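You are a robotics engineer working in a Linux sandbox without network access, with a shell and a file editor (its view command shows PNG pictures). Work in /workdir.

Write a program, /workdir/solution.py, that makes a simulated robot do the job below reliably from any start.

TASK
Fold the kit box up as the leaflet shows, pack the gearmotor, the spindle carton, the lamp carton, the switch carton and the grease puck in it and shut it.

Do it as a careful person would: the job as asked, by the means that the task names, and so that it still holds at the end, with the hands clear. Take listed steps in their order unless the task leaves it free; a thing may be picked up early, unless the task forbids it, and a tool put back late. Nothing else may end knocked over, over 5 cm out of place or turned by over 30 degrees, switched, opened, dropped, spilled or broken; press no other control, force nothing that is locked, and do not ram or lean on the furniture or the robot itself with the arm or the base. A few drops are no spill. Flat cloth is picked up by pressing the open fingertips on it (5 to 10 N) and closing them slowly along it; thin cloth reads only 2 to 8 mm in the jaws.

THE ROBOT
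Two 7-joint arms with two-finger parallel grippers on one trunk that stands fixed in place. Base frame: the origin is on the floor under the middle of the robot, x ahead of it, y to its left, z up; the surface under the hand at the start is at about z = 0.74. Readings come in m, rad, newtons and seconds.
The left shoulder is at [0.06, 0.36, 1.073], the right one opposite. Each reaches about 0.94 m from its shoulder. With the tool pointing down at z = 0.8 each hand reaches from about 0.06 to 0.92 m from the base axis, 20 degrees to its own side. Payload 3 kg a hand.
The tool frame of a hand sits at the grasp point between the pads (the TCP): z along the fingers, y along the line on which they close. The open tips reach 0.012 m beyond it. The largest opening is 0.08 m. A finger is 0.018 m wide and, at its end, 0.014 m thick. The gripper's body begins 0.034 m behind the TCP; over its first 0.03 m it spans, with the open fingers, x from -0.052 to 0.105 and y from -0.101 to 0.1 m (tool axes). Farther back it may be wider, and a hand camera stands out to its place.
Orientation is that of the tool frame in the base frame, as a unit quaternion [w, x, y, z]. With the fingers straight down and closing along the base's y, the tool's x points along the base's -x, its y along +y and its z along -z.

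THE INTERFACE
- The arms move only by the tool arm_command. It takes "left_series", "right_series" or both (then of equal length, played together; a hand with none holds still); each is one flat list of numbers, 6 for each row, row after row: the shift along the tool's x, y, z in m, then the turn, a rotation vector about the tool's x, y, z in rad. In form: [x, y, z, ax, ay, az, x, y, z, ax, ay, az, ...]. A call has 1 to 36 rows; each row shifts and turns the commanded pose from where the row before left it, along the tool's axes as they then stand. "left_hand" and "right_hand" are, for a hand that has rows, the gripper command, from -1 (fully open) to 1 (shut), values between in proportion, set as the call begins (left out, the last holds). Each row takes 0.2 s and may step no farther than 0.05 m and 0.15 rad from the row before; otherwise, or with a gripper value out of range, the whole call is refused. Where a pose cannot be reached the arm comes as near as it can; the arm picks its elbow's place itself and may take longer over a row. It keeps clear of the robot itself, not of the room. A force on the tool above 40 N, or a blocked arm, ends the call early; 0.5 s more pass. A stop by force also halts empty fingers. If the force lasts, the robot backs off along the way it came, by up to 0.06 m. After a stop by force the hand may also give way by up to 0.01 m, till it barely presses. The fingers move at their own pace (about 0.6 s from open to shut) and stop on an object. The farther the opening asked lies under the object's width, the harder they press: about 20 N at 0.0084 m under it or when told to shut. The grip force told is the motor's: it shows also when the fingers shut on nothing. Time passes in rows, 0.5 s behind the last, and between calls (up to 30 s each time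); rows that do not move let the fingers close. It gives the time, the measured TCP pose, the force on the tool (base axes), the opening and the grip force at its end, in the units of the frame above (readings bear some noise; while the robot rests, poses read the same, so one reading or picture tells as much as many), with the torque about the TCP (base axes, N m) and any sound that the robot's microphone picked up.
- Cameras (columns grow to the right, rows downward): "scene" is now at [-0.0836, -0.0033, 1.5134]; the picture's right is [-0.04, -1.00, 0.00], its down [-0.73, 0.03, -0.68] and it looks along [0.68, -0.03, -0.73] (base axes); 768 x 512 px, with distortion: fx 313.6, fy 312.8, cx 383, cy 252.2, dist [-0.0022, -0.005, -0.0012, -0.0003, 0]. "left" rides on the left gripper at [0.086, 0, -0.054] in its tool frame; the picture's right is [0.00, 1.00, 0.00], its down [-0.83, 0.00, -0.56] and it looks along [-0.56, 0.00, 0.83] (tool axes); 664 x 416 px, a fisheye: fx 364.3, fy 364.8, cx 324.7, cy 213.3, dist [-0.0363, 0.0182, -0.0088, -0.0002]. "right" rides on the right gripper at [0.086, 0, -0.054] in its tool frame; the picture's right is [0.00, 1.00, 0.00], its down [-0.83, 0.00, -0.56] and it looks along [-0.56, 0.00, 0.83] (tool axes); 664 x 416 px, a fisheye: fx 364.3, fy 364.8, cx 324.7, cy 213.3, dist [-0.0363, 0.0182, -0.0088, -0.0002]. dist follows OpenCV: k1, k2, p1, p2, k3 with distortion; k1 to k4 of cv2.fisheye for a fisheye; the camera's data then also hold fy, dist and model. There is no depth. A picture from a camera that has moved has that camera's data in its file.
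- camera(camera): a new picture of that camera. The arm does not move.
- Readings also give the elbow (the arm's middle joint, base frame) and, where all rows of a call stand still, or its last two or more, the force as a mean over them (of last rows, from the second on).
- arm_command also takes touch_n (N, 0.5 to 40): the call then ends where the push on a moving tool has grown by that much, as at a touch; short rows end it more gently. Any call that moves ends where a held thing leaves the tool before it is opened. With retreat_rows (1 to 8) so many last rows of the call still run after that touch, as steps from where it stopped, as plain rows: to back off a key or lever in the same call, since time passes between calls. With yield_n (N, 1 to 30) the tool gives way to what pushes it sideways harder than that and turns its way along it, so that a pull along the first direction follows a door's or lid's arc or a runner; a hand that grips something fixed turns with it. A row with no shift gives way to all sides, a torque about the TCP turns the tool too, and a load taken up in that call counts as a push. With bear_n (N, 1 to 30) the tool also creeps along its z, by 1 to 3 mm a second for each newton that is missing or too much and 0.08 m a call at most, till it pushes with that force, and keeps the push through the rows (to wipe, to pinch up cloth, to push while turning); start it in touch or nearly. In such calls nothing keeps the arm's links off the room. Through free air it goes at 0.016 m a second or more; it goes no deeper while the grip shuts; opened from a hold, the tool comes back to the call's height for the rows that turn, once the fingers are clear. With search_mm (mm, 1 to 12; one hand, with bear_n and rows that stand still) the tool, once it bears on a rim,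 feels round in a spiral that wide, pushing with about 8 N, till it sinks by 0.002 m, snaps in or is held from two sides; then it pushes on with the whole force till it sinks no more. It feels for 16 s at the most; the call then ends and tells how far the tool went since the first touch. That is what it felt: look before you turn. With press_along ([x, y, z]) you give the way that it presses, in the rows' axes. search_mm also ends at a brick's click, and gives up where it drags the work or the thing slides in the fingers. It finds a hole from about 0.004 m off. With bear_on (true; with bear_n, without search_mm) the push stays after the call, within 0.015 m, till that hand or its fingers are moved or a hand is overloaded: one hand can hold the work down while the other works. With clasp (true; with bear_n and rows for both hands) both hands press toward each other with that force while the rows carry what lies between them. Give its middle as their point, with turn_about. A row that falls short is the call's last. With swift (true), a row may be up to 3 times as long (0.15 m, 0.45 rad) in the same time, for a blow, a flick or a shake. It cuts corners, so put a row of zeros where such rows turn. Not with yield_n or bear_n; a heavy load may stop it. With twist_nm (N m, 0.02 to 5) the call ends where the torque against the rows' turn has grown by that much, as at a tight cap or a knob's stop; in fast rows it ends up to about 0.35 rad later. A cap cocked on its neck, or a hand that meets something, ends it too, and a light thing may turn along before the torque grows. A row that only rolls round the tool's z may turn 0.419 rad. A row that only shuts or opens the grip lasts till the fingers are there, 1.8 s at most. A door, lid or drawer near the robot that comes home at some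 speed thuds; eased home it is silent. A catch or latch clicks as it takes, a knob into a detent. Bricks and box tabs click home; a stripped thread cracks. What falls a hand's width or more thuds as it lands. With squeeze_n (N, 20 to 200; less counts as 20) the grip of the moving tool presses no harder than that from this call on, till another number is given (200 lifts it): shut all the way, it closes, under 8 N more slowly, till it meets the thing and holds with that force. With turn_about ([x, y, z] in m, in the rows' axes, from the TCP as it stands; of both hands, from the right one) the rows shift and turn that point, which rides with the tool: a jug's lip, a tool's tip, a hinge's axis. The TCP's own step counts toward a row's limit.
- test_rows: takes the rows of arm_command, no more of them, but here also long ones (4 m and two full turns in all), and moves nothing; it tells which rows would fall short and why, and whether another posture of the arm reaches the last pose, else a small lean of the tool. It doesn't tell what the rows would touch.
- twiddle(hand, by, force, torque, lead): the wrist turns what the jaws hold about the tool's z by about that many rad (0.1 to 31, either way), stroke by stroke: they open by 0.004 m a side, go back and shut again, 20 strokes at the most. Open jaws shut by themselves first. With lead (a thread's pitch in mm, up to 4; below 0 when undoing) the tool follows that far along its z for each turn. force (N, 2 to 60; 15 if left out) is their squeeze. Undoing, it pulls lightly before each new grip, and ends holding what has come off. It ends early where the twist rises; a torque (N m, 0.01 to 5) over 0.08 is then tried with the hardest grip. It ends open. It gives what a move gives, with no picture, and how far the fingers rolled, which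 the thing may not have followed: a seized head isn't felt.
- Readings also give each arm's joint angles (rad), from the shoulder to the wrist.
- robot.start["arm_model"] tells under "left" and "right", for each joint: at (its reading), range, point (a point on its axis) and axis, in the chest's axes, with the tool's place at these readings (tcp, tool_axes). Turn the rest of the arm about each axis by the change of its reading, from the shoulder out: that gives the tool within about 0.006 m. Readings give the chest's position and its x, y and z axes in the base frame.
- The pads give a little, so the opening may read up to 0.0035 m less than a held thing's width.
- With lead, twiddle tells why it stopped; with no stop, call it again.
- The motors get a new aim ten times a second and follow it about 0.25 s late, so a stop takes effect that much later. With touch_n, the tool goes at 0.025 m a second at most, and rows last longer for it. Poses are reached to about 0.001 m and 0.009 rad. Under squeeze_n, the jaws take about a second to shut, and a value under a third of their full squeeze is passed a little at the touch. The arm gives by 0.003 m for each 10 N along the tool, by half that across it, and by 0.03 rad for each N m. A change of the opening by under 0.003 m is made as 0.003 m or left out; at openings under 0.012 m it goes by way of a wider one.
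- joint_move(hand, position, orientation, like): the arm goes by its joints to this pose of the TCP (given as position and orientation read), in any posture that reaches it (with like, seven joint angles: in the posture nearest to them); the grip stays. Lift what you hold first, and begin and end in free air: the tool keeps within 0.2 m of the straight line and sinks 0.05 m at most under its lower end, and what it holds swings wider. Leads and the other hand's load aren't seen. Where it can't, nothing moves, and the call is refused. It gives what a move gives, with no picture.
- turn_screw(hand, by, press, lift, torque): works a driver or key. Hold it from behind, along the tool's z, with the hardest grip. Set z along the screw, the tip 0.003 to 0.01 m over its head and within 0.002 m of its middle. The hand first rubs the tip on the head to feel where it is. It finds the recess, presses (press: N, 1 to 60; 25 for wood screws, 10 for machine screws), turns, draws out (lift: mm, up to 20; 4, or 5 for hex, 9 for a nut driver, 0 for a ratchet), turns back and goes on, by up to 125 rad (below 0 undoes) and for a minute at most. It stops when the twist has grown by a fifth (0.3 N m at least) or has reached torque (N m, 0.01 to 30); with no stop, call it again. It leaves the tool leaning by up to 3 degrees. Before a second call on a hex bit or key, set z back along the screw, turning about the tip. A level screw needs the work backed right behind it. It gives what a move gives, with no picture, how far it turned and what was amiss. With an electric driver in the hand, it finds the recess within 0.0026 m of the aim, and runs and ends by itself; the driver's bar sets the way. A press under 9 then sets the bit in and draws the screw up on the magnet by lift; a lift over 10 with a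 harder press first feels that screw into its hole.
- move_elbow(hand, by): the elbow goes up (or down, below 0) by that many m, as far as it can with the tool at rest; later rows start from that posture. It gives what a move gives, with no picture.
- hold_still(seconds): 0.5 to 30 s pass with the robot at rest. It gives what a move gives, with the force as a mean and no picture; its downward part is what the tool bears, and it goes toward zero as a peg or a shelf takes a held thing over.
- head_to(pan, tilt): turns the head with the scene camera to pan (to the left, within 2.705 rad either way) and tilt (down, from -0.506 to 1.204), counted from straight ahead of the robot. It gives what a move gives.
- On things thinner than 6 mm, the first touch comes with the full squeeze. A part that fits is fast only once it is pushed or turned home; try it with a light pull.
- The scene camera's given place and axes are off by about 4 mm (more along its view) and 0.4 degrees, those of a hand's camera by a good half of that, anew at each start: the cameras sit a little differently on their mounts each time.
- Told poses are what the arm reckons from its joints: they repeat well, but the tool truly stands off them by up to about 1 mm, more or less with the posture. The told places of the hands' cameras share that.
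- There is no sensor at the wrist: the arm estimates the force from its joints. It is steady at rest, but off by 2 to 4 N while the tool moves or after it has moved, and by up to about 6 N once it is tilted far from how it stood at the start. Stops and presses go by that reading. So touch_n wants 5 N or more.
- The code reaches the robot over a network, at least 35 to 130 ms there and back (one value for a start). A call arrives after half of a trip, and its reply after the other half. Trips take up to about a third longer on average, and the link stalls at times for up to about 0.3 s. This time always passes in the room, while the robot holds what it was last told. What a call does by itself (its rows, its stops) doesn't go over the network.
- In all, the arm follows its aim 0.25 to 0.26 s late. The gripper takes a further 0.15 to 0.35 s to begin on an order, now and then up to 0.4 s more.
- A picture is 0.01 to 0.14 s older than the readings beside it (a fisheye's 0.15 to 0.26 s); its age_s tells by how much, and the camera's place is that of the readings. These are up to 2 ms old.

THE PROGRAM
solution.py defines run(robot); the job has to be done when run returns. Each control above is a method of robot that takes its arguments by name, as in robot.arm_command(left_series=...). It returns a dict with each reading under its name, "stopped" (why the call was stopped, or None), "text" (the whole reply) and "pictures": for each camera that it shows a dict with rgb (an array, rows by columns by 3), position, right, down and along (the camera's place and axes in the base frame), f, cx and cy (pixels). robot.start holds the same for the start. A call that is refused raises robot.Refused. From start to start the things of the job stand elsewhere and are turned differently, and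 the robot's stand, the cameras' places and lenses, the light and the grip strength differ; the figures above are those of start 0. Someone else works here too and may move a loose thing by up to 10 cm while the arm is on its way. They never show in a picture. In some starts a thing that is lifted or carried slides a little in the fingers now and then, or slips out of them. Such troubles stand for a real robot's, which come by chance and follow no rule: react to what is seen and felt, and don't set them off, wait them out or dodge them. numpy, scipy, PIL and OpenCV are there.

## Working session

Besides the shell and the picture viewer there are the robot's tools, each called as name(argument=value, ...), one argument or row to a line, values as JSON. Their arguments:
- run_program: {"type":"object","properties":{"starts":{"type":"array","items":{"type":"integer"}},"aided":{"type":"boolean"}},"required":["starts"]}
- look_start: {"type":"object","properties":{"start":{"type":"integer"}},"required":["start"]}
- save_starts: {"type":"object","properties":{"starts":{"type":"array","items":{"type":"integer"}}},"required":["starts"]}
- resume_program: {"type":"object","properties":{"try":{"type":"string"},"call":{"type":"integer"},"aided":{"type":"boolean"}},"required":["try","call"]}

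Start 0 reads:
time: 0.0
left_position: [0.5426, 0.1141, 0.9914]
left_orientation: [0.0, -0.001, 1.0, 0.0]
left_ft_force: [0.0, 0.0, 0.0]
left_wrist_torque: [0.0, 0.0, 0.0]
left_width: 0.08
left_gripper_force: 0.0
left_joint angles: [0.365, 0.077, 0.108, 2.192, -0.01, 0.873, 0.48]
left_elbow: [0.156, 0.3141, 1.382]
right_position: [0.5636, -0.3763, 1.0296]
right_orientation: [0.0, 0.0, 1.0, 0.0]
right_ft_force: [0.0, 0.0, 0.0]
right_wrist_torque: [0.0, 0.0, 0.0]
right_width: 0.08
right_gripper_force: 0.1
right_joint angles: [-0.045, -0.082, 0.012, 2.279, 0.002, 0.944, -0.033]
right_elbow: [0.1158, -0.361, 1.395]
chest position: [0.0001, -0.0001, 1.073]
chest axes: [[1.0, 0.0004, 0.0], [-0.0004, 1.0, 0.0], [0.0, 0.0, 1.0]]
head pan, tilt: [-0.04, 0.82]
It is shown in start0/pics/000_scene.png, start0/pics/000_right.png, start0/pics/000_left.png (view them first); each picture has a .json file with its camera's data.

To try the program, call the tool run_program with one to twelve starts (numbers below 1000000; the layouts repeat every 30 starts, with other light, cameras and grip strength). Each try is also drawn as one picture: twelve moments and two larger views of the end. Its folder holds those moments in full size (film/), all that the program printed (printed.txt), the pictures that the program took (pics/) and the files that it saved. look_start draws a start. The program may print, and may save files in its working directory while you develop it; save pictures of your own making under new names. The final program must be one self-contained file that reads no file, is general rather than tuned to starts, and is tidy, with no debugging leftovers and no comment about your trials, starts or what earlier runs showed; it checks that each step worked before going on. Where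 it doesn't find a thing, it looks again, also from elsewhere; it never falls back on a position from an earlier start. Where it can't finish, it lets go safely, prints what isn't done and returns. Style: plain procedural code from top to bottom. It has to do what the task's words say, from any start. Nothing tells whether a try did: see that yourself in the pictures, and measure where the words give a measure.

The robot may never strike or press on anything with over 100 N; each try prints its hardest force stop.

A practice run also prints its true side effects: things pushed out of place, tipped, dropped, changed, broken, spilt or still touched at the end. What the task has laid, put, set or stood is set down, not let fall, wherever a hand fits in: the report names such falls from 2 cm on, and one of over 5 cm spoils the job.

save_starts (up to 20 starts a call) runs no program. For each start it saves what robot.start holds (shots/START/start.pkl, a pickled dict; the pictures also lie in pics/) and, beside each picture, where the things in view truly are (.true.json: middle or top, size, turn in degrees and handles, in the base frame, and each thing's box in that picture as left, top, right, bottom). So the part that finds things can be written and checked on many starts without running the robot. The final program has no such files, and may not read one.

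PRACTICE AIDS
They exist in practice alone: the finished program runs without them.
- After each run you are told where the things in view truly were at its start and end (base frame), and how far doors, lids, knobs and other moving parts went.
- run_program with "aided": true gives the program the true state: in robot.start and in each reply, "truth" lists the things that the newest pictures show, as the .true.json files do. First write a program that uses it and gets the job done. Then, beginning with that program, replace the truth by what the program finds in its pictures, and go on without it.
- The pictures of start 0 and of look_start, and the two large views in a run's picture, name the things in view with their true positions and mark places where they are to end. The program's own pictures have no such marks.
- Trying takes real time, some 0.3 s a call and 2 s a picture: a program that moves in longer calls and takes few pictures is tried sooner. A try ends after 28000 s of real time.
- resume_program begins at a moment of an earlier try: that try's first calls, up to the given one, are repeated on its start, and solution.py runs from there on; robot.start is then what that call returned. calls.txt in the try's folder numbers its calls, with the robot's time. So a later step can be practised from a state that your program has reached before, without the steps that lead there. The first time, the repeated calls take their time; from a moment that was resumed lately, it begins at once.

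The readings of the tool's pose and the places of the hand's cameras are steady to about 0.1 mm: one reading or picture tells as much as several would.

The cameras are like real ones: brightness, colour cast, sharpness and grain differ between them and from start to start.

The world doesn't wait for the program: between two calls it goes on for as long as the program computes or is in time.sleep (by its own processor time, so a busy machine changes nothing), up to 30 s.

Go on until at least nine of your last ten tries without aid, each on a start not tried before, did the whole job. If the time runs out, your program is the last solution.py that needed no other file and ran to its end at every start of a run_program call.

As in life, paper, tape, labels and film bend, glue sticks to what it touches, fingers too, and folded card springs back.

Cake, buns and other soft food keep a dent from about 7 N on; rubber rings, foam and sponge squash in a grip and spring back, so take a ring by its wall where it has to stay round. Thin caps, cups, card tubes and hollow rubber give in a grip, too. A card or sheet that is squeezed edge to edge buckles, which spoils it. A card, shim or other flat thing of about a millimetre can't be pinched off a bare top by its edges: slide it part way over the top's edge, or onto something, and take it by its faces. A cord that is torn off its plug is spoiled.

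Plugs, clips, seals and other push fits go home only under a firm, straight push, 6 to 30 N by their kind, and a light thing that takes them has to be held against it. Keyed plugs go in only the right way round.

```bash
cd /workdir; ls -laR . | head -50; cat start0/pics/*.json; nproc; free -g; python3 -c "import numpy, scipy, cv2, PIL; print(numpy.__version__, scipy.__version__, cv2.__version__, PIL.__version__)"
```

```text
.:
total 16
drwxr-xr-x  4 agent agent 4096 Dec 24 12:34 .
drwxr-xr-x 22 root  root  4096 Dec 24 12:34 ..
drwxr-xr-x  2 agent agent 4096 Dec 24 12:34 pics
drwxr-xr-x  3 agent agent 4096 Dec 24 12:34 start0

./pics:
total 8
drwxr-xr-x 2 agent agent 4096 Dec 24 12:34 .
drwxr-xr-x 4 agent agent 4096 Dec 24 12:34 ..

./start0:
total 12
drwxr-xr-x 3 agent agent 4096 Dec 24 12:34 .
drwxr-xr-x 4 agent agent 4096 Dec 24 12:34 ..
drwxr-xr-x 2 agent agent 4096 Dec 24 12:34 pics

./start0/pics:
total 1256
drwxr-xr-x 2 agent agent   4096 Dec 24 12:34 .
drwxr-xr-x 3 agent agent   4096 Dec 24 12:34 ..
-rw-r--r-- 1 agent agent    272 Jan  1  1970 000_left.json
-rw-r--r-- 1 agent agent 360489 Jan  1  1970 000_left.png
-rw-r--r-- 1 agent agent    274 Jan  1  1970 000_right.json
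-rw-r--r-- 1 agent agent 391406 Jan  1  1970 000_right.png
-rw-r--r-- 1 agent agent    281 Jan  1  1970 000_scene.json
-rw-r--r-- 1 agent agent 504196 Jan  1  1970 000_scene.png
{"position": [0.4578, 0.1134, 1.045], "right": [-0.0008, 1.0, -0.0009], "down": [0.8259, 0.0011, 0.5637], "along": [0.5637, -0.0003, -0.8259], "f": 364.3, "cx": 324.7, "cy": 213.3, "fy": 364.8, "dist": [-0.0363, 0.0182, -0.0088, -0.0002], "model": "fisheye", "age_s": 0.2}{"position": [0.478, -0.3774, 1.0837], "right": [-0.0002, 1.0, -0.0014], "down": [0.8255, 0.001, 0.5644], "along": [0.5644, -0.0011, -0.8255], "f": 364.3, "cx": 324.7, "cy": 213.3, "fy": 364.8, "dist": [-0.0363, 0.0182, -0.0088, -0.0002], "model": "fisheye", "age_s": 0.176}{"position": [-0.0836, -0.0033, 1.5134], "right": [-0.0394, -0.9992, 0.0], "down": [-0.7309, 0.0288, -0.6819], "along": [0.6813, -0.0269, -0.7315], "f": 313.6, "cx": 383.0, "cy": 252.2, "fy": 312.8, "dist": [-0.0022, -0.005, -0.0012, -0.0003, 0], "model": "radial", "age_s": 0.121}2
               total        used        free      shared  buff/cache   available
Mem:               3           0           3           0           0           3
Swap:              0           0           0
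2.3.5 1.16.1 4.12.0 12.3.0
```

View /workdir/start0/pics/000_scene.png

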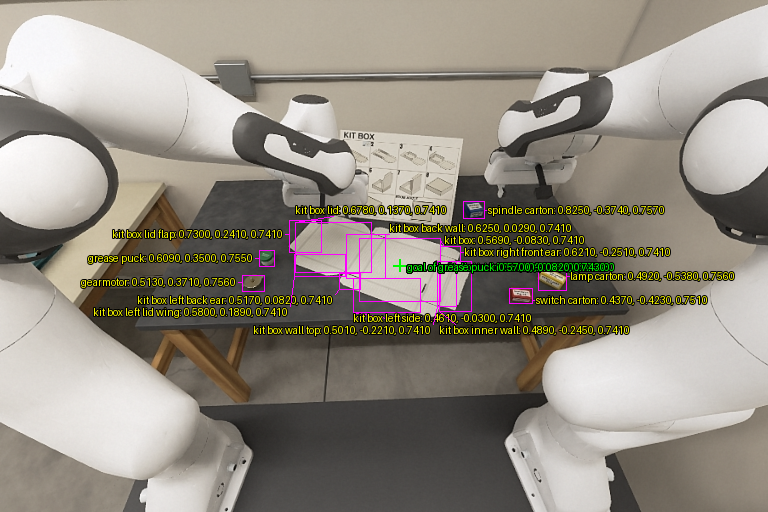

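View /workdir/start0/pics/000_right.png

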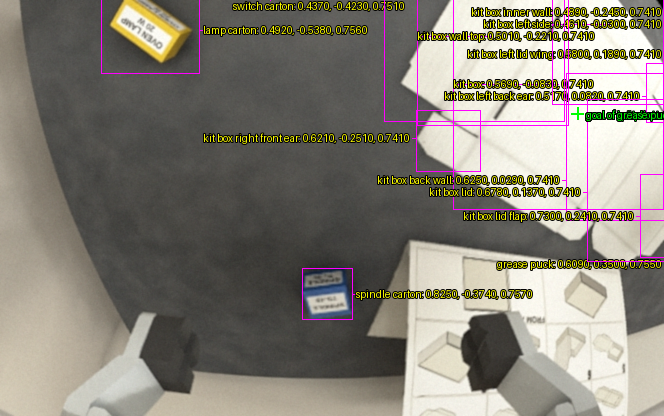

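View /workdir/start0/pics/000_left.png

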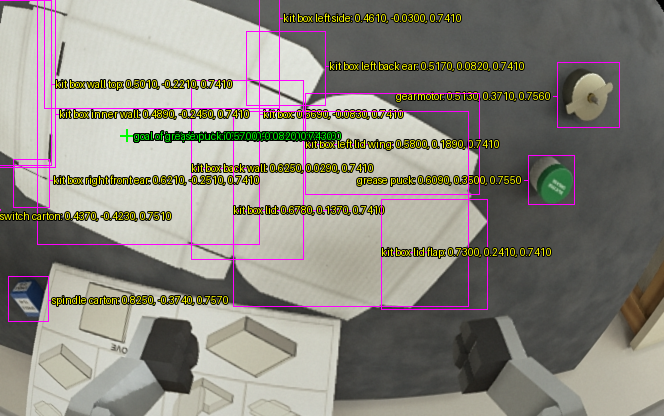

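save_starts(
  starts=[0,1,2,3,4,5,6,7,8,9,10,11,12,13,14,15,16,17,18,19],
)

```text
shots/0: start.pkl, pics/000_scene.true.json, pics/000_right.true.json, pics/000_left.true.json
shots/1: start.pkl, pics/000_scene.true.json, pics/000_right.true.json, pics/000_left.true.json
shots/2: start.pkl, pics/000_scene.true.json, pics/000_right.true.json, pics/000_left.true.json
shots/3: start.pkl, pics/000_scene.true.json, pics/000_right.true.json, pics/000_left.true.json
shots/4: start.pkl, pics/000_scene.true.json, pics/000_right.true.json, pics/000_left.true.json
shots/5: start.pkl, pics/000_scene.true.json, pics/000_right.true.json, pics/000_left.true.json
shots/6: start.pkl, pics/000_scene.true.json, pics/000_right.true.json, pics/000_left.true.json
shots/7: start.pkl, pics/000_scene.true.json, pics/000_right.true.json, pics/000_left.true.json
shots/8: start.pkl, pics/000_scene.true.json, pics/000_right.true.json, pics/000_left.true.json
shots/9: start.pkl, pics/000_scene.true.json, pics/000_right.true.json, pics/000_left.true.json
shots/10: start.pkl, pics/000_scene.true.json, pics/000_right.true.json, pics/000_left.true.json
shots/11: start.pkl, pics/000_scene.true.json, pics/000_right.true.json, pics/000_left.true.json
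shots/12: start.pkl, pics/000_scene.true.json, pics/000_right.true.json, pics/000_left.true.json
shots/13: start.pkl, pics/000_scene.true.json, pics/000_right.true.json, pics/000_left.true.json
shots/14: start.pkl, pics/000_scene.true.json, pics/000_right.true.json, pics/000_left.true.json
shots/15: start.pkl, pics/000_scene.true.json, pics/000_right.true.json, pics/000_left.true.json
shots/16: start.pkl, pics/000_scene.true.json, pics/000_right.true.json, pics/000_left.true.json
shots/17: start.pkl, pics/000_scene.true.json, pics/000_right.true.json, pics/000_left.true.json
shots/18: start.pkl, pics/000_scene.true.json, pics/000_right.true.json, pics/000_left.true.json
shots/19: start.pkl, pics/000_scene.true.json, pics/000_right.true.json, pics/000_left.true.json
```

look_start(
  start=1,
)

```text
time: 0.0
left_position: [0.5093, 0.1051, 1.0781]
left_orientation: [0.0, 0.0, 1.0, 0.001]
left_ft_force: [0.0, 0.0, 0.0]
left_wrist_torque: [0.0, 0.0, 0.0]
left_width: 0.08
left_gripper_force: 0.1
left_joint angles: [0.417, -0.096, 0.096, 2.161, 0.009, 1.077, 0.51]
left_elbow: [0.1039, 0.3318, 1.395]
right_position: [0.6105, -0.2969, 1.0011]
right_orientation: [0.0, -0.001, 1.0, 0.0]
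right_ft_force: [0.0, 0.0, 0.0]
right_wrist_torque: [0.0, 0.0, 0.0]
right_width: 0.08
right_gripper_force: 0.1
right_joint angles: [0.084, 0.098, 0.03, 2.136, -0.003, 0.908, 0.115]
right_elbow: [0.1718, -0.3479, 1.38]
chest position: [0.0001, -0.0, 1.073]
chest axes: [[1.0, 0.0004, 0.0], [-0.0004, 1.0, 0.0], [0.0, 0.0, 1.0]]
head pan, tilt: [-0.101, 0.873]
pictures: runs/002_start1/pics/000_scene.png, runs/002_start1/pics/000_right.png, runs/002_start1/pics/000_left.png
```

```bash
cd /workdir; cat shots/0/pics/000_scene.true.json | python3 -m json.tool --compact | head -c 8000; echo; python3 -c "
import pickle
d=pickle.load(open('shots/0/start.pkl','rb'))
for k,v in d.items():
    if k=='pictures':
        for c,p in v.items(): print(c,{a:(b if a!='rgb' else b.shape) for a,b in p.items()})
    else: print(k,v)
"; ls shots/0/pics
```

```text
{"time_s":0.0,"things":[{"name":"kit box","centre":[0.569,-0.083,0.741],"size":[0.193,0.203,0.003],"yaw":-26.0,"tilt":0,"foot_top_z":[0.74,0.743],"box":[359,238,440,301]},{"name":"gearmotor","centre":[0.513,0.371,0.756],"size":[0.066,0.05,0.033],"yaw":122.0,"tilt":0,"foot_top_z":[0.74,0.773],"box":[242,275,264,291]},{"name":"kit box inside","top":[0.57,-0.082,0.743],"size":[0.166,0.166],"yaw":-26.0},{"name":"spindle carton","centre":[0.825,-0.374,0.757],"size":[0.054,0.054,0.034],"yaw":-79.0,"tilt":0,"foot_top_z":[0.74,0.774],"box":[463,201,484,218]},{"name":"lamp carton","centre":[0.492,-0.538,0.756],"size":[0.068,0.032,0.032],"yaw":-132.0,"tilt":0,"foot_top_z":[0.74,0.772],"box":[538,266,566,290]},{"name":"switch carton","centre":[0.437,-0.423,0.751],"size":[0.054,0.034,0.022],"yaw":-100.0,"tilt":0,"foot_top_z":[0.74,0.762],"box":[509,288,532,303]},{"name":"grease puck","centre":[0.609,0.35,0.755],"size":[0.042,0.042,0.03],"yaw":-113.0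,"tilt":0,"foot_top_z":[0.74,0.77],"box":[259,250,274,266]},{"name":"kit box left back ear","centre":[0.517,0.082,0.741],"handles":[[0.534,0.096,0.741]],"moves":"turns","axis":[0.9,-0.44,0.0],"pivot":[0.504,0.058,0.741],"now":0.0,"shut_open":[90.0,0.0],"box":[339,273,360,289]},{"name":"kit box left lid wing","centre":[0.58,0.189,0.741],"handles":[[0.573,0.205,0.741]],"moves":"turns","axis":[0.44,0.9,0.0],"pivot":[0.596,0.178,0.741],"now":0.0,"shut_open":[90.0,0.0],"box":[294,254,345,276]},{"name":"kit box back wall","centre":[0.625,0.029,0.741],"moves":"turns","axis":[0.9,-0.44,0.0],"pivot":[0.614,0.008,0.741],"now":-0.0,"shut_open":[90.0,0.0],"box":[346,234,385,278]},{"name":"kit box lid","centre":[0.678,0.137,0.741],"moves":"turns","axis":[0.9,-0.44,0.0],"pivot":[0.635,0.051,0.741],"now":0.0,"shut_open":[90.0,0.0],"box":[295,222,371,272]},{"name":"kit box left side","centre":[0.461,-0.03,0.741],"moves":"turns","axis":[0.44,0.9,0.0],"pivot":[0.483,-0.041,0.741],"now":0.0,"shut_open":[90.0,0.0],"box":[353,278,420,312]},{"name":"kit box right front ear","centre":[0.621,-0.251,0.741],"handles":[[0.607,-0.27,0.741]],"moves":"turns","axis":[-0.9,0.44,0.0],"pivot":[0.634,-0.225,0.741],"now":-0.0,"shut_open":[90.0,0.0],"box":[440,246,460,261]},{"name":"kit box inner wall","centre":[0.489,-0.245,0.741],"handles":[[0.482,-0.259,0.741]],"moves":"turns","axis":[-0.9,0.44,0.0],"pivot":[0.5,-0.224,0.741],"now":0.0,"shut_open":[90.0,0.0],"box":[439,261,471,311]},{"name":"kit box wall top","centre":[0.501,-0.221,0.741],"moves":"turns","axis":[-0.9,0.44,0.0],"pivot":[0.503,-0.217,0.741],"now":-0.0,"shut_open":[90.0,0.0],"box":[437,261,456,306]},{"name":"kit box lid flap","centre":[0.73,0.241,0.741],"handles":[[0.735,0.252,0.741]],"moves":"turns","axis":[0.9,-0.44,0.0],"pivot":[0.721,0.224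,0.741],"now":0.0,"shut_open":[90.0,0.0],"box":[289,220,321,252]}]}

stopped None
text time: 0.0
left_position: [0.5426, 0.1141, 0.9914]
left_orientation: [0.0, -0.001, 1.0, 0.0]
left_ft_force: [0.0, 0.0, 0.0]
left_wrist_torque: [0.0, 0.0, 0.0]
left_width: 0.08
left_gripper_force: 0.0
left_joint angles: [0.365, 0.077, 0.108, 2.192, -0.01, 0.873, 0.48]
left_elbow: [0.156, 0.3141, 1.382]
right_position: [0.5636, -0.3763, 1.0296]
right_orientation: [0.0, 0.0, 1.0, 0.0]
right_ft_force: [0.0, 0.0, 0.0]
right_wrist_torque: [0.0, 0.0, 0.0]
right_width: 0.08
right_gripper_force: 0.1
right_joint angles: [-0.045, -0.082, 0.012, 2.279, 0.002, 0.944, -0.033]
right_elbow: [0.1158, -0.361, 1.395]
chest position: [0.0001, -0.0001, 1.073]
chest axes: [[1.0, 0.0004, 0.0], [-0.0004, 1.0, 0.0], [0.0, 0.0, 1.0]]
head pan, tilt: [-0.04, 0.82]
time 0.0
left_position [0.5426, 0.1141, 0.9914]
left_orientation [0.0, -0.001, 1.0, 0.0]
left_ft_force [0.0, 0.0, 0.0]
left_wrist_torque [0.0, 0.0, 0.0]
left_width 0.08
left_gripper_force 0.0
left_joint angles [0.365, 0.077, 0.108, 2.192, -0.01, 0.873, 0.48]
left_elbow [0.156, 0.3141, 1.382]
right_position [0.5636, -0.3763, 1.0296]
right_orientation [0.0, 0.0, 1.0, 0.0]
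right_ft_force [0.0, 0.0, 0.0]
right_wrist_torque [0.0, 0.0, 0.0]
right_width 0.08
right_gripper_force 0.1
right_joint angles [-0.045, -0.082, 0.012, 2.279, 0.002, 0.944, -0.033]
right_elbow [0.1158, -0.361, 1.395]
chest position [0.0001, -0.0001, 1.073]
chest axes [[1.0, 0.0004, 0.0], [-0.0004, 1.0, 0.0], [0.0, 0.0, 1.0]]
head pan, tilt [-0.04, 0.82]
scene {'position': array([-0.0836, -0.0033,  1.5134]), 'right': array([-0.0394, -0.9992,  0.    ]), 'down': array([-0.7309,  0.0288, -0.6819]), 'along': array([ 0.6813, -0.0269, -0.7315]), 'f': 313.6, 'cx': 383.0, 'cy': 252.2, 'fy': 312.8, 'dist': array([-0.0022, -0.005 , -0.0012, -0.0003,  0.    ]), 'model': 'radial', 'age_s': 0.121, 'rgb': (512, 768, 3)}
right {'position': array([ 0.478 , -0.3774,  1.0837]), 'right': array([-2.0e-04,  1.0e+00, -1.4e-03]), 'down': array([0.8255, 0.001 , 0.5644]), 'along': array([ 0.5644, -0.0011, -0.8255]), 'f': 364.3, 'cx': 324.7, 'cy': 213.3, 'fy': 364.8, 'dist': array([-0.0363,  0.0182, -0.0088, -0.0002]), 'model': 'fisheye', 'age_s': 0.176, 'rgb': (416, 664, 3)}
left {'position': array([0.4578, 0.1134, 1.045 ]), 'right': array([-8.e-04,  1.e+00, -9.e-04]), 'down': array([0.8259, 0.0011, 0.5637]), 'along': array([ 5.637e-01, -3.000e-04, -8.259e-01]), 'f': 364.3, 'cx': 324.7, 'cy': 213.3, 'fy': 364.8, 'dist': array([-0.0363,  0.0182, -0.0088, -0.0002]), 'model': 'fisheye', 'age_s': 0.2, 'rgb': (416, 664, 3)}
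arm_model {'left': {'at': [0.36408, 0.07732, 0.10856, 2.19126, -0.01082, 0.87319, 0.48014], 'range': [[-2.86234, 2.86234], [-1.72788, 1.72788], [-2.86234, 2.86234], [0.10472, 3.03687], [-2.86234, 2.86234], [-0.57596, 3.12414], [-3.64774, 2.07694]], 'point': [[0.06, 0.36, 0.0], [0.06, 0.36, 0.0], [0.0828, 0.3513, 0.3151], [0.156, 0.3138, 0.3087], [0.4647, 0.1545, 0.1253], [0.4647, 0.1545, 0.1253], [0.5428, 0.1139, 0.0184]], 'axis': [[0.0, 0.0, -1.0], [0.356, 0.9345, 0.0], [-0.0722, 0.0275, -0.997], [0.4548, 0.8905, -0.0084], [-0.6802, 0.3534, 0.6422], [0.4611, 0.8874, 0.0], [-0.0002, 0.0001, 1.0]], 'slides': [False, False, False, False, False, False, False], 'tcp': [0.5428, 0.1139, -0.0816], 'tool_axes': [[-1.0, -0.001, -0.0002], [-0.001, 1.0, -0.0001], [0.0002, -0.0001, -1.0]]}, 'right': {'at': [-0.04538, -0.08273, 0.01239, 2.27992, 0.00105, 0.9437, -0.03386], 'range': [[-2.86234, 2.86234], [-1.72788, 1.72788], [-2.86234, 2.86234], [0.10472, 3.03687], [-2.86234, 2.86234], [-0.57596, 3.12414], [-3.64774, 2.07694]], 'point': [[0.06, -0.36, 0.0], [0.06, -0.36, 0.0], [0.0339, -0.3588, 0.3149], [0.1161, -0.3615, 0.3217], [0.4753, -0.3735, 0.1634], [0.4753, -0.3735, 0.1634], [0.5634, -0.3765, 0.0565]], 'axis': [[0.0, 0.0, 1.0], [0.0454, 0.999, 0.0], [-0.0825, 0.0037, 0.9966], [0.033, 0.9995, -0.001], [0.8097, -0.0273, -0.5863], [0.0335, 0.9994, -0.0002], [0.0006, -0.0002, -1.0]], 'slides': [False, False, False, False, False, False, False], 'tcp': [0.5634, -0.3765, -0.0435], 'tool_axes': [[-1.0, -0.0004, -0.0006], [-0.0004, 1.0, -0.0002], [0.0006, -0.0002, -1.0]]}}
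000_left.json
000_left.png
000_left.true.json
000_right.json
000_right.png
000_right.true.json
000_scene.json
000_scene.png
000_scene.true.json
```

View /workdir/runs/002_start1/pics/000_scene.png

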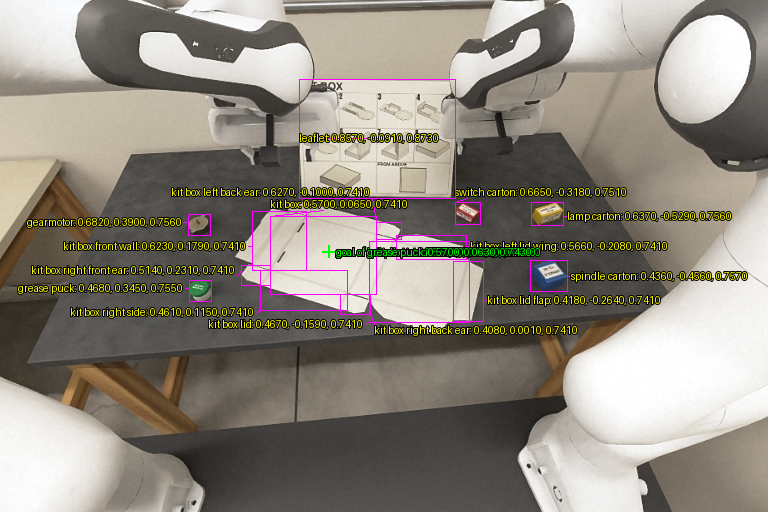

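save_starts(
  starts=[20,21,22,23,24,25,26,27,28,29],
)

```text
shots/20: start.pkl, pics/000_scene.true.json, pics/000_right.true.json, pics/000_left.true.json
shots/21: start.pkl, pics/000_scene.true.json, pics/000_right.true.json, pics/000_left.true.json
shots/22: start.pkl, pics/000_scene.true.json, pics/000_right.true.json, pics/000_left.true.json
shots/23: start.pkl, pics/000_scene.true.json, pics/000_right.true.json, pics/000_left.true.json
shots/24: start.pkl, pics/000_scene.true.json, pics/000_right.true.json, pics/000_left.true.json
shots/25: start.pkl, pics/000_scene.true.json, pics/000_right.true.json, pics/000_left.true.json
shots/26: start.pkl, pics/000_scene.true.json, pics/000_right.true.json, pics/000_left.true.json
shots/27: start.pkl, pics/000_scene.true.json, pics/000_right.true.json, pics/000_left.true.json
shots/28: start.pkl, pics/000_scene.true.json, pics/000_right.true.json, pics/000_left.true.json
shots/29: start.pkl, pics/000_scene.true.json, pics/000_right.true.json, pics/000_left.true.json
```

```bash
cd /workdir; cat > tab.py <<'E'
import json,glob,pickle,numpy as np
for s in range(30):
    T={}
    for c in ('scene','left','right'):
        try:
            for t in json.load(open(f'shots/{s}/pics/000_{c}.true.json'))['things']: T[t['name']]=t
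        except Exception as e: print(e)
    b=T.get('kit box')
    d=pickle.load(open(f'shots/{s}/start.pkl','rb'))
    print(s,'box',b['centre'],b['size'],b['yaw'],T.get('kit box inside',{}).get('size'), 'leaf',T.get('leaflet',{}).get('centre'),T.get('leaflet',{}).get('size'),T.get('leaflet',{}).get('yaw'),d['chest position'])
    print('    ',' | '.join(f"{n[:4]} {T[n]['centre'][:2]} {T[n]['size']} {T[n]['yaw']}" for n in ('gearmotor','spindle carton','lamp carton','switch carton','grease puck') if n in T))
    print('    other', [n for n in T if not n.startswith('kit box') and n not in ('gearmotor','spindle carton','lamp carton','switch carton','grease puck','leaflet')])
E
python3 tab.py
```

```text
0 box [0.569, -0.083, 0.741] [0.193, 0.203, 0.003] -26.0 [0.166, 0.166] leaf None None None [0.0001, -0.0001, 1.073]
     gear [0.513, 0.371] [0.066, 0.05, 0.033] 122.0 | spin [0.825, -0.374] [0.054, 0.054, 0.034] -79.0 | lamp [0.492, -0.538] [0.068, 0.032, 0.032] -132.0 | swit [0.437, -0.423] [0.054, 0.034, 0.022] -100.0 | grea [0.609, 0.35] [0.042, 0.042, 0.03] -113.0
    other []
1 box [0.57, 0.065, 0.741] [0.193, 0.203, 0.003] 155.0 [0.166, 0.166] leaf [0.857, -0.091, 0.873] [0.42, 0.193, 0.265] -97.0 [0.0001, -0.0, 1.073]
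     gear [0.682, 0.39] [0.066, 0.05, 0.033] 165.0 | spin [0.436, -0.456] [0.054, 0.054, 0.034] 104.0 | lamp [0.637, -0.529] [0.068, 0.032, 0.032] -74.0 | swit [0.665, -0.318] [0.054, 0.034, 0.022] -136.0 | grea [0.468, 0.345] [0.042, 0.042, 0.03] 71.0
    other []
2 box [0.596, 0.163, 0.741] [0.193, 0.203, 0.003] 165.0 [0.166, 0.166] leaf None None None [0.0001, -0.0001, 1.0731]
     gear [0.781, 0.442] [0.066, 0.05, 0.033] 65.0 | spin [0.659, -0.345] [0.054, 0.054, 0.034] 154.0 | lamp [0.752, -0.276] [0.068, 0.032, 0.032] 41.0 | swit [0.527, -0.392] [0.054, 0.034, 0.022] -168.0 | grea [0.619, 0.452] [0.042, 0.042, 0.03] 121.0
    other []
3 box [0.565, -0.038, 0.741] [0.193, 0.203, 0.003] -26.0 [0.166, 0.166] leaf None None None [0.0001, -0.0, 1.0728]
     gear [0.664, 0.382] [0.066, 0.05, 0.033] 64.0 | spin [0.631, -0.359] [0.054, 0.054, 0.034] -130.0 | lamp [0.622, -0.486] [0.068, 0.032, 0.032] -170.0 | swit [0.49, -0.403] [0.054, 0.034, 0.022] -97.0 | grea [0.545, 0.388] [0.042, 0.042, 0.03] -75.0
    other []
4 box [0.568, -0.111, 0.741] [0.193, 0.203, 0.003] 3.0 [0.166, 0.166] leaf None None None [0.0001, -0.0001, 1.0729]
     gear [0.458, 0.394] [0.066, 0.05, 0.033] -148.0 | spin [0.526, -0.386] [0.054, 0.054, 0.034] -97.0 | lamp [0.575, -0.473] [0.068, 0.032, 0.032] -122.0 | swit [0.801, -0.406] [0.054, 0.034, 0.022] 125.0 | grea [0.662, 0.34] [0.042, 0.042, 0.03] 50.0
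    other []
5 box [0.682, -0.032, 0.741] [0.193, 0.203, 0.003] 16.0 [0.166, 0.166] leaf None None None [0.0, -0.0001, 1.0731]
     gear [0.684, 0.517] [0.066, 0.05, 0.033] -162.0 | spin [0.633, -0.418] [0.054, 0.054, 0.034] 41.0 | lamp [0.892, -0.376] [0.068, 0.032, 0.032] 3.0 | swit [0.881, -0.207] [0.054, 0.034, 0.022] 156.0 | grea [0.808, 0.323] [0.042, 0.042, 0.03] -97.0
    other []
6 box [0.5, -0.148, 0.741] [0.193, 0.203, 0.003] 14.0 [0.166, 0.166] leaf [0.785, -0.204, 0.873] [0.42, 0.193, 0.265] -96.0 [-0.0001, 0.0002, 1.073]
     gear [0.454, 0.359] [0.066, 0.05, 0.033] -20.0 | spin [0.338, -0.429] [0.054, 0.054, 0.034] -20.0 | lamp [0.443, -0.455] [0.068, 0.032, 0.032] 1.0 | swit [0.65, -0.511] [0.054, 0.034, 0.022] 99.0 | grea [0.549, 0.367] [0.042, 0.042, 0.03] -164.0
    other []
7 box [0.646, -0.087, 0.742] [0.193, 0.203, 0.003] 23.0 [0.166, 0.166] leaf None None None [0.0, 0.0001, 1.0731]
     gear [0.751, 0.361] [0.066, 0.05, 0.033] -119.0 | spin [0.477, -0.292] [0.054, 0.054, 0.034] 12.0 | lamp [0.55, -0.409] [0.068, 0.032, 0.032] -39.0 | swit [0.73, -0.361] [0.054, 0.034, 0.022] -109.0 | grea [0.629, 0.487] [0.042, 0.042, 0.03] -175.0
    other []
8 box [0.558, -0.183, 0.741] [0.193, 0.203, 0.003] -6.0 [0.166, 0.166] leaf None None None [0.0002, -0.0001, 1.0729]
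     gear [0.589, 0.426] [0.066, 0.05, 0.033] 13.0 | spin [0.732, -0.545] [0.054, 0.054, 0.034] -160.0 | lamp [0.604, -0.491] [0.068, 0.032, 0.032] -150.0 | swit [0.856, -0.456] [0.054, 0.034, 0.022] 166.0 | grea [0.573, 0.248] [0.042, 0.042, 0.03] 0.0
    other []
9 box [0.631, 0.027, 0.741] [0.193, 0.203, 0.003] -13.0 [0.166, 0.166] leaf None None None [-0.0001, -0.0, 1.0732]
     gear [0.516, 0.28] [0.066, 0.05, 0.033] 52.0 | spin [0.48, -0.311] [0.054, 0.054, 0.034] -129.0 | lamp [0.814, -0.309] [0.068, 0.032, 0.032] -85.0 | swit [0.587, -0.251] [0.054, 0.034, 0.022] -97.0 | grea [0.475, 0.424] [0.042, 0.042, 0.03] 33.0
    other []
10 box [0.565, -0.005, 0.741] [0.193, 0.203, 0.003] 42.0 [0.166, 0.166] leaf None None None [0.0001, 0.0, 1.0729]
     gear [0.667, 0.472] [0.066, 0.05, 0.033] 174.0 | spin [0.484, -0.301] [0.054, 0.054, 0.034] -146.0 | lamp [0.56, -0.418] [0.068, 0.032, 0.032] -168.0 | swit [0.733, -0.444] [0.054, 0.034, 0.022] 91.0 | grea [0.685, 0.284] [0.042, 0.042, 0.03] -35.0
    other []
11 box [0.689, -0.069, 0.741] [0.193, 0.203, 0.003] 19.0 [0.166, 0.166] leaf None None None [-0.0, -0.0001, 1.0731]
     gear [0.546, 0.35] [0.066, 0.05, 0.033] -126.0 | spin [0.535, -0.38] [0.054, 0.054, 0.034] 107.0 | lamp [0.792, -0.429] [0.068, 0.032, 0.032] 109.0 | swit [0.71, -0.348] [0.054, 0.034, 0.022] 22.0 | grea [0.746, 0.404] [0.042, 0.042, 0.03] 60.0
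    other []
12 box [0.676, 0.009, 0.741] [0.193, 0.203, 0.003] -1.0 [0.166, 0.166] leaf None None None [0.0001, 0.0001, 1.073]
     gear [0.598, 0.456] [0.066, 0.05, 0.033] -113.0 | spin [0.894, -0.302] [0.054, 0.054, 0.034] -16.0 | lamp [0.626, -0.419] [0.068, 0.032, 0.032] -158.0 | swit [0.529, -0.249] [0.054, 0.034, 0.022] 161.0 | grea [0.724, 0.458] [0.042, 0.042, 0.03] -149.0
    other []
13 box [0.666, -0.117, 0.741] [0.193, 0.203, 0.003] 24.0 [0.166, 0.166] leaf None None None [-0.0001, -0.0, 1.073]
     gear [0.585, 0.346] [0.066, 0.05, 0.033] 139.0 | spin [0.653, -0.45] [0.054, 0.054, 0.034] 177.0 | lamp [0.702, -0.516] [0.068, 0.032, 0.032] 179.0 | swit [0.542, -0.385] [0.054, 0.034, 0.022] 110.0 | grea [0.73, 0.21] [0.042, 0.042, 0.03] -46.0
    other []
14 box [0.645, -0.025, 0.741] [0.193, 0.203, 0.003] 52.0 [0.166, 0.166] leaf None None None [0.0001, -0.0002, 1.0731]
     gear [0.484, 0.382] [0.066, 0.05, 0.033] -39.0 | spin [0.532, -0.357] [0.054, 0.054, 0.034] 135.0 | lamp [0.578, -0.263] [0.068, 0.032, 0.032] 164.0 | swit [0.686, -0.427] [0.054, 0.034, 0.022] -173.0 | grea [0.578, 0.374] [0.042, 0.042, 0.03] -36.0
    other []
15 box [0.619, 0.003, 0.741] [0.193, 0.203, 0.003] -24.0 [0.166, 0.166] leaf None None None [0.0, -0.0, 1.0729]
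     gear [0.468, 0.226] [0.066, 0.05, 0.033] -160.0 | spin [0.885, -0.2] [0.054, 0.054, 0.034] -65.0 | lamp [0.643, -0.308] [0.068, 0.032, 0.032] 16.0 | swit [0.555, -0.421] [0.054, 0.034, 0.022] -81.0 | grea [0.762, 0.517] [0.042, 0.042, 0.03] -34.0
    other []
16 box [0.472, -0.198, 0.741] [0.193, 0.203, 0.003] 13.0 [0.166, 0.166] leaf None None None [-0.0, -0.0001, 1.0731]
     gear [0.663, 0.149] [0.066, 0.05, 0.033] 42.0 | spin [0.419, -0.515] [0.054, 0.054, 0.034] 141.0 | lamp [0.357, -0.423] [0.068, 0.032, 0.032] 109.0 | swit [0.6, -0.58] [0.054, 0.034, 0.022] 94.0 | grea [0.652, 0.33] [0.042, 0.042, 0.03] -65.0
    other []
17 box [0.735, -0.054, 0.741] [0.193, 0.203, 0.003] 2.0 [0.166, 0.166] leaf None None None [-0.0001, -0.0, 1.0731]
     gear [0.568, 0.33] [0.066, 0.05, 0.033] 177.0 | spin [0.547, -0.19] [0.054, 0.054, 0.034] -165.0 | lamp [0.637, -0.341] [0.068, 0.032, 0.032] 68.0 | swit [0.789, -0.361] [0.054, 0.034, 0.022] 143.0 | grea [0.537, 0.155] [0.042, 0.042, 0.03] -150.0
    other []
18 box [0.641, -0.073, 0.741] [0.193, 0.203, 0.003] 12.0 [0.166, 0.166] leaf None None None [0.0001, 0.0, 1.073]
     gear [0.655, 0.422] [0.066, 0.05, 0.033] -25.0 | spin [0.581, -0.417] [0.054, 0.054, 0.034] -36.0 | lamp [0.936, -0.29] [0.068, 0.032, 0.032] -91.0 | swit [0.839, -0.357] [0.054, 0.034, 0.022] 134.0 | grea [0.8, 0.424] [0.042, 0.042, 0.03] 74.0
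    other []
19 box [0.557, -0.003, 0.741] [0.193, 0.203, 0.003] -24.0 [0.166, 0.166] leaf None None None [0.0001, -0.0001, 1.0731]
     gear [0.457, 0.377] [0.066, 0.05, 0.033] -105.0 | spin [0.45, -0.373] [0.054, 0.054, 0.034] -55.0 | lamp [0.627, -0.324] [0.068, 0.032, 0.032] 37.0 | swit [0.453, -0.256] [0.054, 0.034, 0.022] -155.0 | grea [0.739, 0.405] [0.042, 0.042, 0.03] 137.0
    other []
20 box [0.493, -0.102, 0.741] [0.193, 0.203, 0.003] 10.0 [0.166, 0.166] leaf None None None [0.0, 0.0, 1.0729]
     gear [0.466, 0.393] [0.066, 0.05, 0.033] 37.0 | spin [0.717, -0.513] [0.054, 0.054, 0.034] 175.0 | lamp [0.402, -0.385] [0.068, 0.032, 0.032] -45.0 | swit [0.7, -0.306] [0.054, 0.034, 0.022] -112.0 | grea [0.58, 0.424] [0.042, 0.042, 0.03] 45.0
    other []
21 box [0.58, 0.054, 0.741] [0.193, 0.203, 0.003] -22.0 [0.166, 0.166] leaf None None None [0.0, -0.0002, 1.0729]
     gear [0.463, 0.318] [0.066, 0.05, 0.033] -94.0 | spin [0.493, -0.187] [0.054, 0.054, 0.034] -93.0 | lamp [0.517, -0.283] [0.068, 0.032, 0.032] -141.0 | swit [0.611, -0.326] [0.054, 0.034, 0.022] 143.0 | grea [0.531, 0.453] [0.042, 0.042, 0.03] -6.0
    other []
22 box [0.662, -0.103, 0.741] [0.193, 0.203, 0.003] 7.0 [0.166, 0.166] leaf None None None [-0.0001, -0.0, 1.073]
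     gear [0.651, 0.501] [0.066, 0.05, 0.033] -75.0 | spin [0.478, -0.25] [0.054, 0.054, 0.034] 168.0 | lamp [0.819, -0.354] [0.068, 0.032, 0.032] -165.0 | swit [0.708, -0.413] [0.054, 0.034, 0.022] 73.0 | grea [0.501, 0.292] [0.042, 0.042, 0.03] 6.0
    other []
23 box [0.6, -0.057, 0.741] [0.193, 0.203, 0.003] -9.0 [0.166, 0.166] leaf None None None [-0.0, -0.0, 1.073]
     gear [0.423, 0.182] [0.066, 0.05, 0.033] 96.0 | spin [0.478, -0.347] [0.054, 0.054, 0.034] 82.0 | lamp [0.595, -0.347] [0.068, 0.032, 0.032] 78.0 | swit [0.559, -0.427] [0.054, 0.034, 0.022] -10.0 | grea [0.724, 0.372] [0.042, 0.042, 0.03] -168.0
    other []
24 box [0.528, -0.038, 0.741] [0.193, 0.203, 0.003] 15.0 [0.166, 0.166] leaf None None None [0.0001, -0.0002, 1.073]
     gear [0.399, 0.391] [0.066, 0.05, 0.033] -67.0 | spin [0.581, -0.391] [0.054, 0.054, 0.034] 77.0 | lamp [0.425, -0.29] [0.068, 0.032, 0.032] 136.0 | swit [0.446, -0.423] [0.054, 0.034, 0.022] 41.0 | grea [0.696, 0.256] [0.042, 0.042, 0.03] -133.0
    other []
25 box [0.693, 0.053, 0.741] [0.193, 0.203, 0.003] 180.0 [0.166, 0.166] leaf None None None [-0.0, 0.0, 1.0728]
     gear [0.468, 0.292] [0.066, 0.05, 0.033] -91.0 | spin [0.449, -0.322] [0.054, 0.054, 0.034] 46.0 | lamp [0.559, -0.359] [0.068, 0.032, 0.032] 97.0 | swit [0.454, -0.501] [0.054, 0.034, 0.022] -120.0 | grea [0.551, 0.336] [0.042, 0.042, 0.03] -110.0
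    other []
26 box [0.505, -0.073, 0.741] [0.193, 0.203, 0.003] 11.0 [0.166, 0.166] leaf None None None [0.0, -0.0001, 1.0729]
     gear [0.406, 0.353] [0.066, 0.05, 0.033] -148.0 | spin [0.352, -0.31] [0.054, 0.054, 0.034] -11.0 | lamp [0.451, -0.342] [0.068, 0.032, 0.032] -112.0 | swit [0.393, -0.444] [0.054, 0.034, 0.022] -110.0 | grea [0.32, 0.389] [0.042, 0.042, 0.03] -149.0
    other []
27 box [0.613, -0.106, 0.741] [0.193, 0.203, 0.003] -4.0 [0.166, 0.166] leaf [0.886, 0.094, 0.873] [0.42, 0.193, 0.265] -88.0 [0.0001, 0.0001, 1.073]
     gear [0.456, 0.437] [0.066, 0.05, 0.033] 84.0 | spin [0.712, -0.495] [0.054, 0.054, 0.034] -154.0 | lamp [0.426, -0.272] [0.068, 0.032, 0.032] 98.0 | swit [0.585, -0.404] [0.054, 0.034, 0.022] 153.0 | grea [0.456, 0.233] [0.042, 0.042, 0.03] -47.0
    other []
28 box [0.58, 0.03, 0.741] [0.193, 0.203, 0.003] 24.0 [0.166, 0.166] leaf None None None [0.0001, -0.0001, 1.0729]
     gear [0.631, 0.572] [0.066, 0.05, 0.033] 158.0 | spin [0.601, -0.291] [0.054, 0.054, 0.034] -104.0 | lamp [0.734, -0.274] [0.068, 0.032, 0.032] 124.0 | swit [0.497, -0.436] [0.054, 0.034, 0.022] -33.0 | grea [0.824, 0.378] [0.042, 0.042, 0.03] 159.0
    other []
29 box [0.512, -0.147, 0.741] [0.193, 0.203, 0.003] -18.0 [0.166, 0.166] leaf None None None [-0.0, -0.0001, 1.073]
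     gear [0.425, 0.28] [0.066, 0.05, 0.033] 83.0 | spin [0.555, -0.59] [0.054, 0.054, 0.034] 141.0 | lamp [0.417, -0.402] [0.068, 0.032, 0.032] -89.0 | swit [0.573, -0.462] [0.054, 0.034, 0.022] -117.0 | grea [0.703, 0.255] [0.042, 0.042, 0.03] 72.0
    other []
```

```bash
cd /workdir; mkdir -p v; cat > mont.py <<'E'
import sys
from PIL import Image, ImageDraw
def mont(files,out,cols=3,scale=1.0,crop=None,labels=None):
    ims=[Image.open(f).convert('RGB') for f in files]
    if crop: ims=[i.crop(crop) for i in ims]
    ims=[i.resize((int(i.width*scale),int(i.height*scale)),Image.LANCZOS) for i in ims]
    w=max(i.width for i in ims);h=max(i.height for i in ims)
    rows=(len(ims)+cols-1)//cols
    M=Image.new('RGB',(w*cols,h*rows))
    for k,i in enumerate(ims):
        d=ImageDraw.Draw(i); d.text((3,3),(labels[k] if labels else files[k][-28:]),fill=(255,0,0))
        M.paste(i,((k%cols)*w,(k//cols)*h))
    M.save(out)
if __name__=='__main__':
    mont(sys.argv[4:],sys.argv[1],int(sys.argv[2]),float(sys.argv[3]))
E
python3 -c "
from mont import mont
mont([f'shots/{s}/pics/000_scene.png' for s in range(12)],'v/a.png',3,0.85,crop=(60,60,720,400))
"
```

```text
(no output)
```

View /workdir/v/a.png

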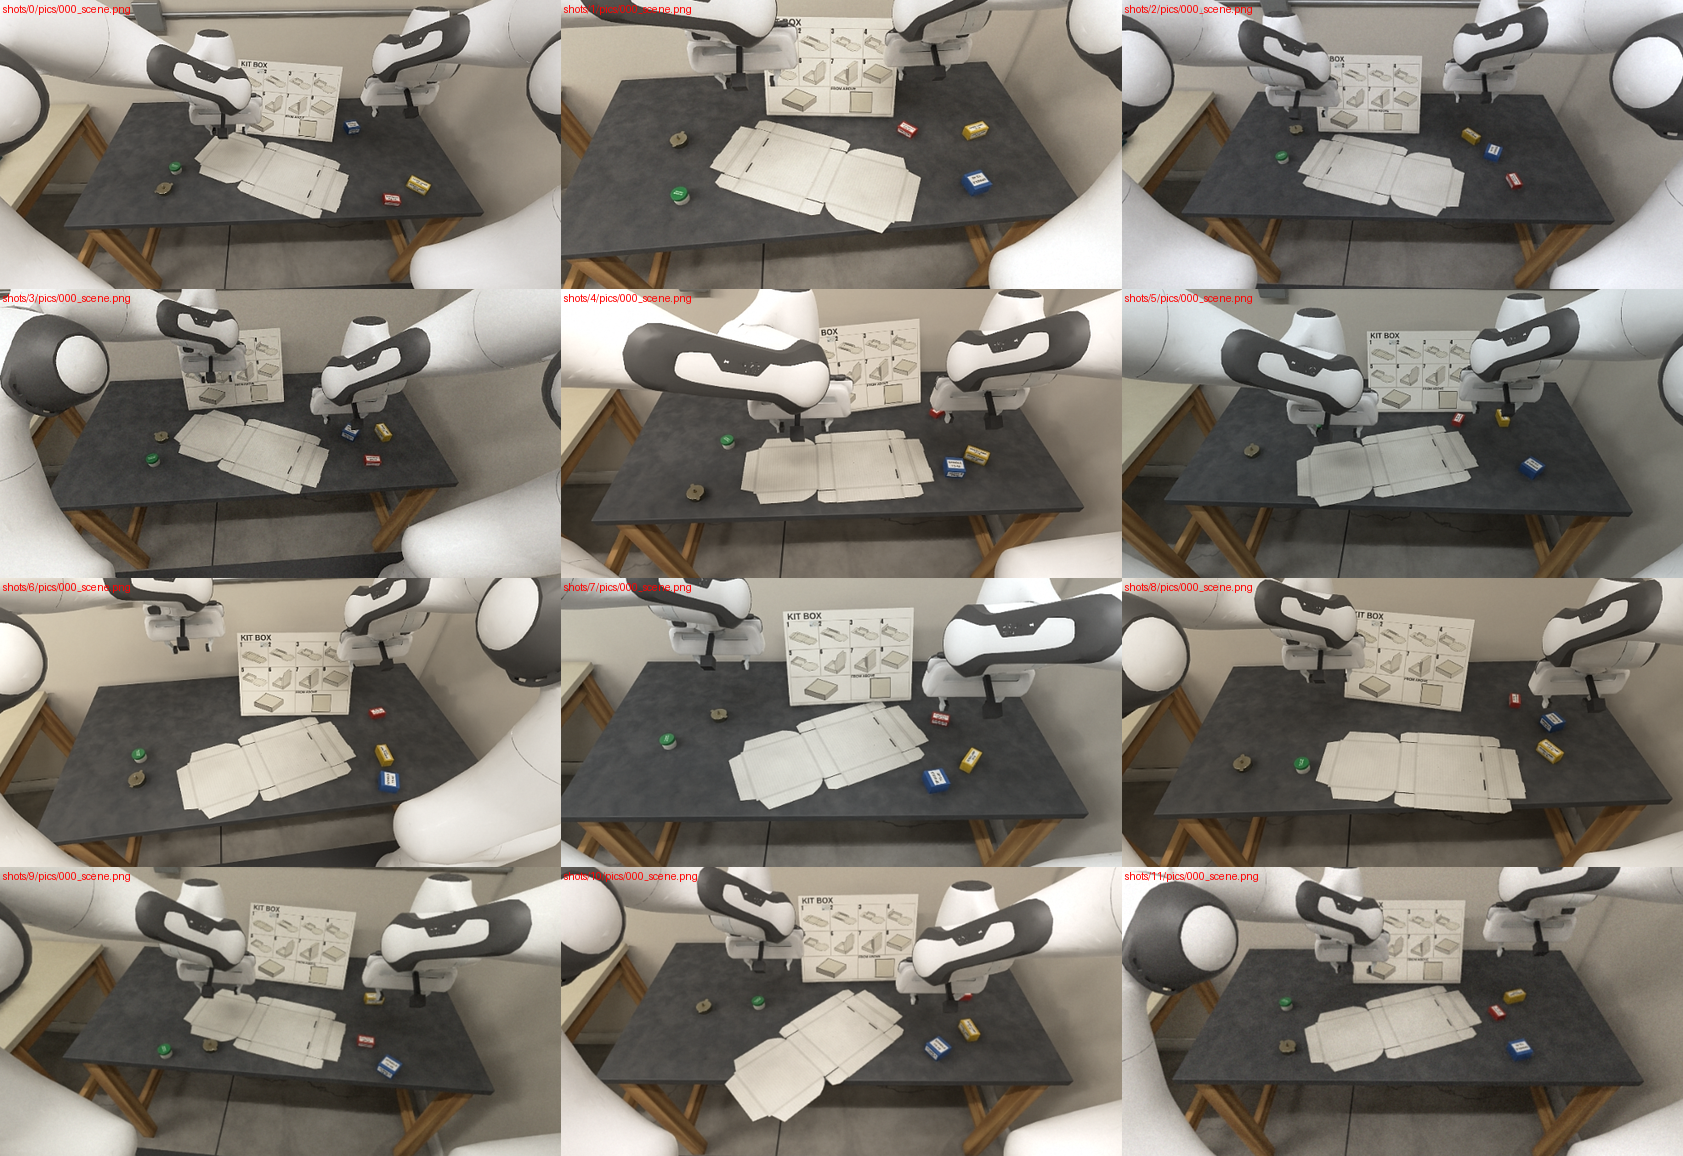

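```bash
cd /workdir; cat > solution.py <<'E'
import numpy as np, pickle
from scipy.spatial.transform import Rotation as Rot
from PIL import Image
S={}
def pose(h):
    r=S['r']; q=r[h+'_orientation']
    return np.array(r[h+'_position'],float), Rot.from_quat([q[1],q[2],q[3],q[0]]).as_matrix()
def rows_to(p0,R0,p1,R1,step=0.04,rstep=0.12):
    rv=Rot.from_matrix(R0.T@R1).as_rotvec()
    n=int(max(1,np.ceil(np.linalg.norm(p1-p0)/step),np.ceil(np.linalg.norm(rv)/rstep)))
    out=[];R=R0
    for i in range(n):
        out+=list(R.T@((p1-p0)/n))+list(rv/n)
        R=R@Rot.from_rotvec(rv/n).as_matrix()
    return out
def go(robot,h,p,R,**k):
    p0,R0=pose(h)
    S['r']=robot.arm_command(**{h+'_series':[float(x) for x in rows_to(p0,R0,np.array(p,float),R)]},**k)
    print(S['r']['text'])
DOWN=np.diag([-1.,1,-1])
def run(robot):
    S['r']=robot.start
    go(robot,'left',[0.45,0.4,1.1],DOWN)
    Ry=lambda a: Rot.from_euler('y',a,degrees=True).as_matrix()
    for y in (-0.091,-0.0,-0.18):
        go(robot,'right',[0.66,y,0.93],Ry(-45)@DOWN)
        robot.camera(camera='right')
    go(robot,'right',[0.72,-0.0,0.93],Ry(-45)@DOWN)
    robot.camera(camera='right')
    go(robot,'right',[0.71,-0.17,0.93],Ry(-45)@DOWN)
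    robot.camera(camera='right')
    go(robot,'right',[0.5,-0.1,0.98],Ry(25)@DOWN)
    robot.camera(camera='right')
    go(robot,'right',[0.5,0.08,0.95],Ry(25)@DOWN)
    robot.camera(camera='right')
    robot.camera(camera='scene')
E
```

```text
(no output)
```

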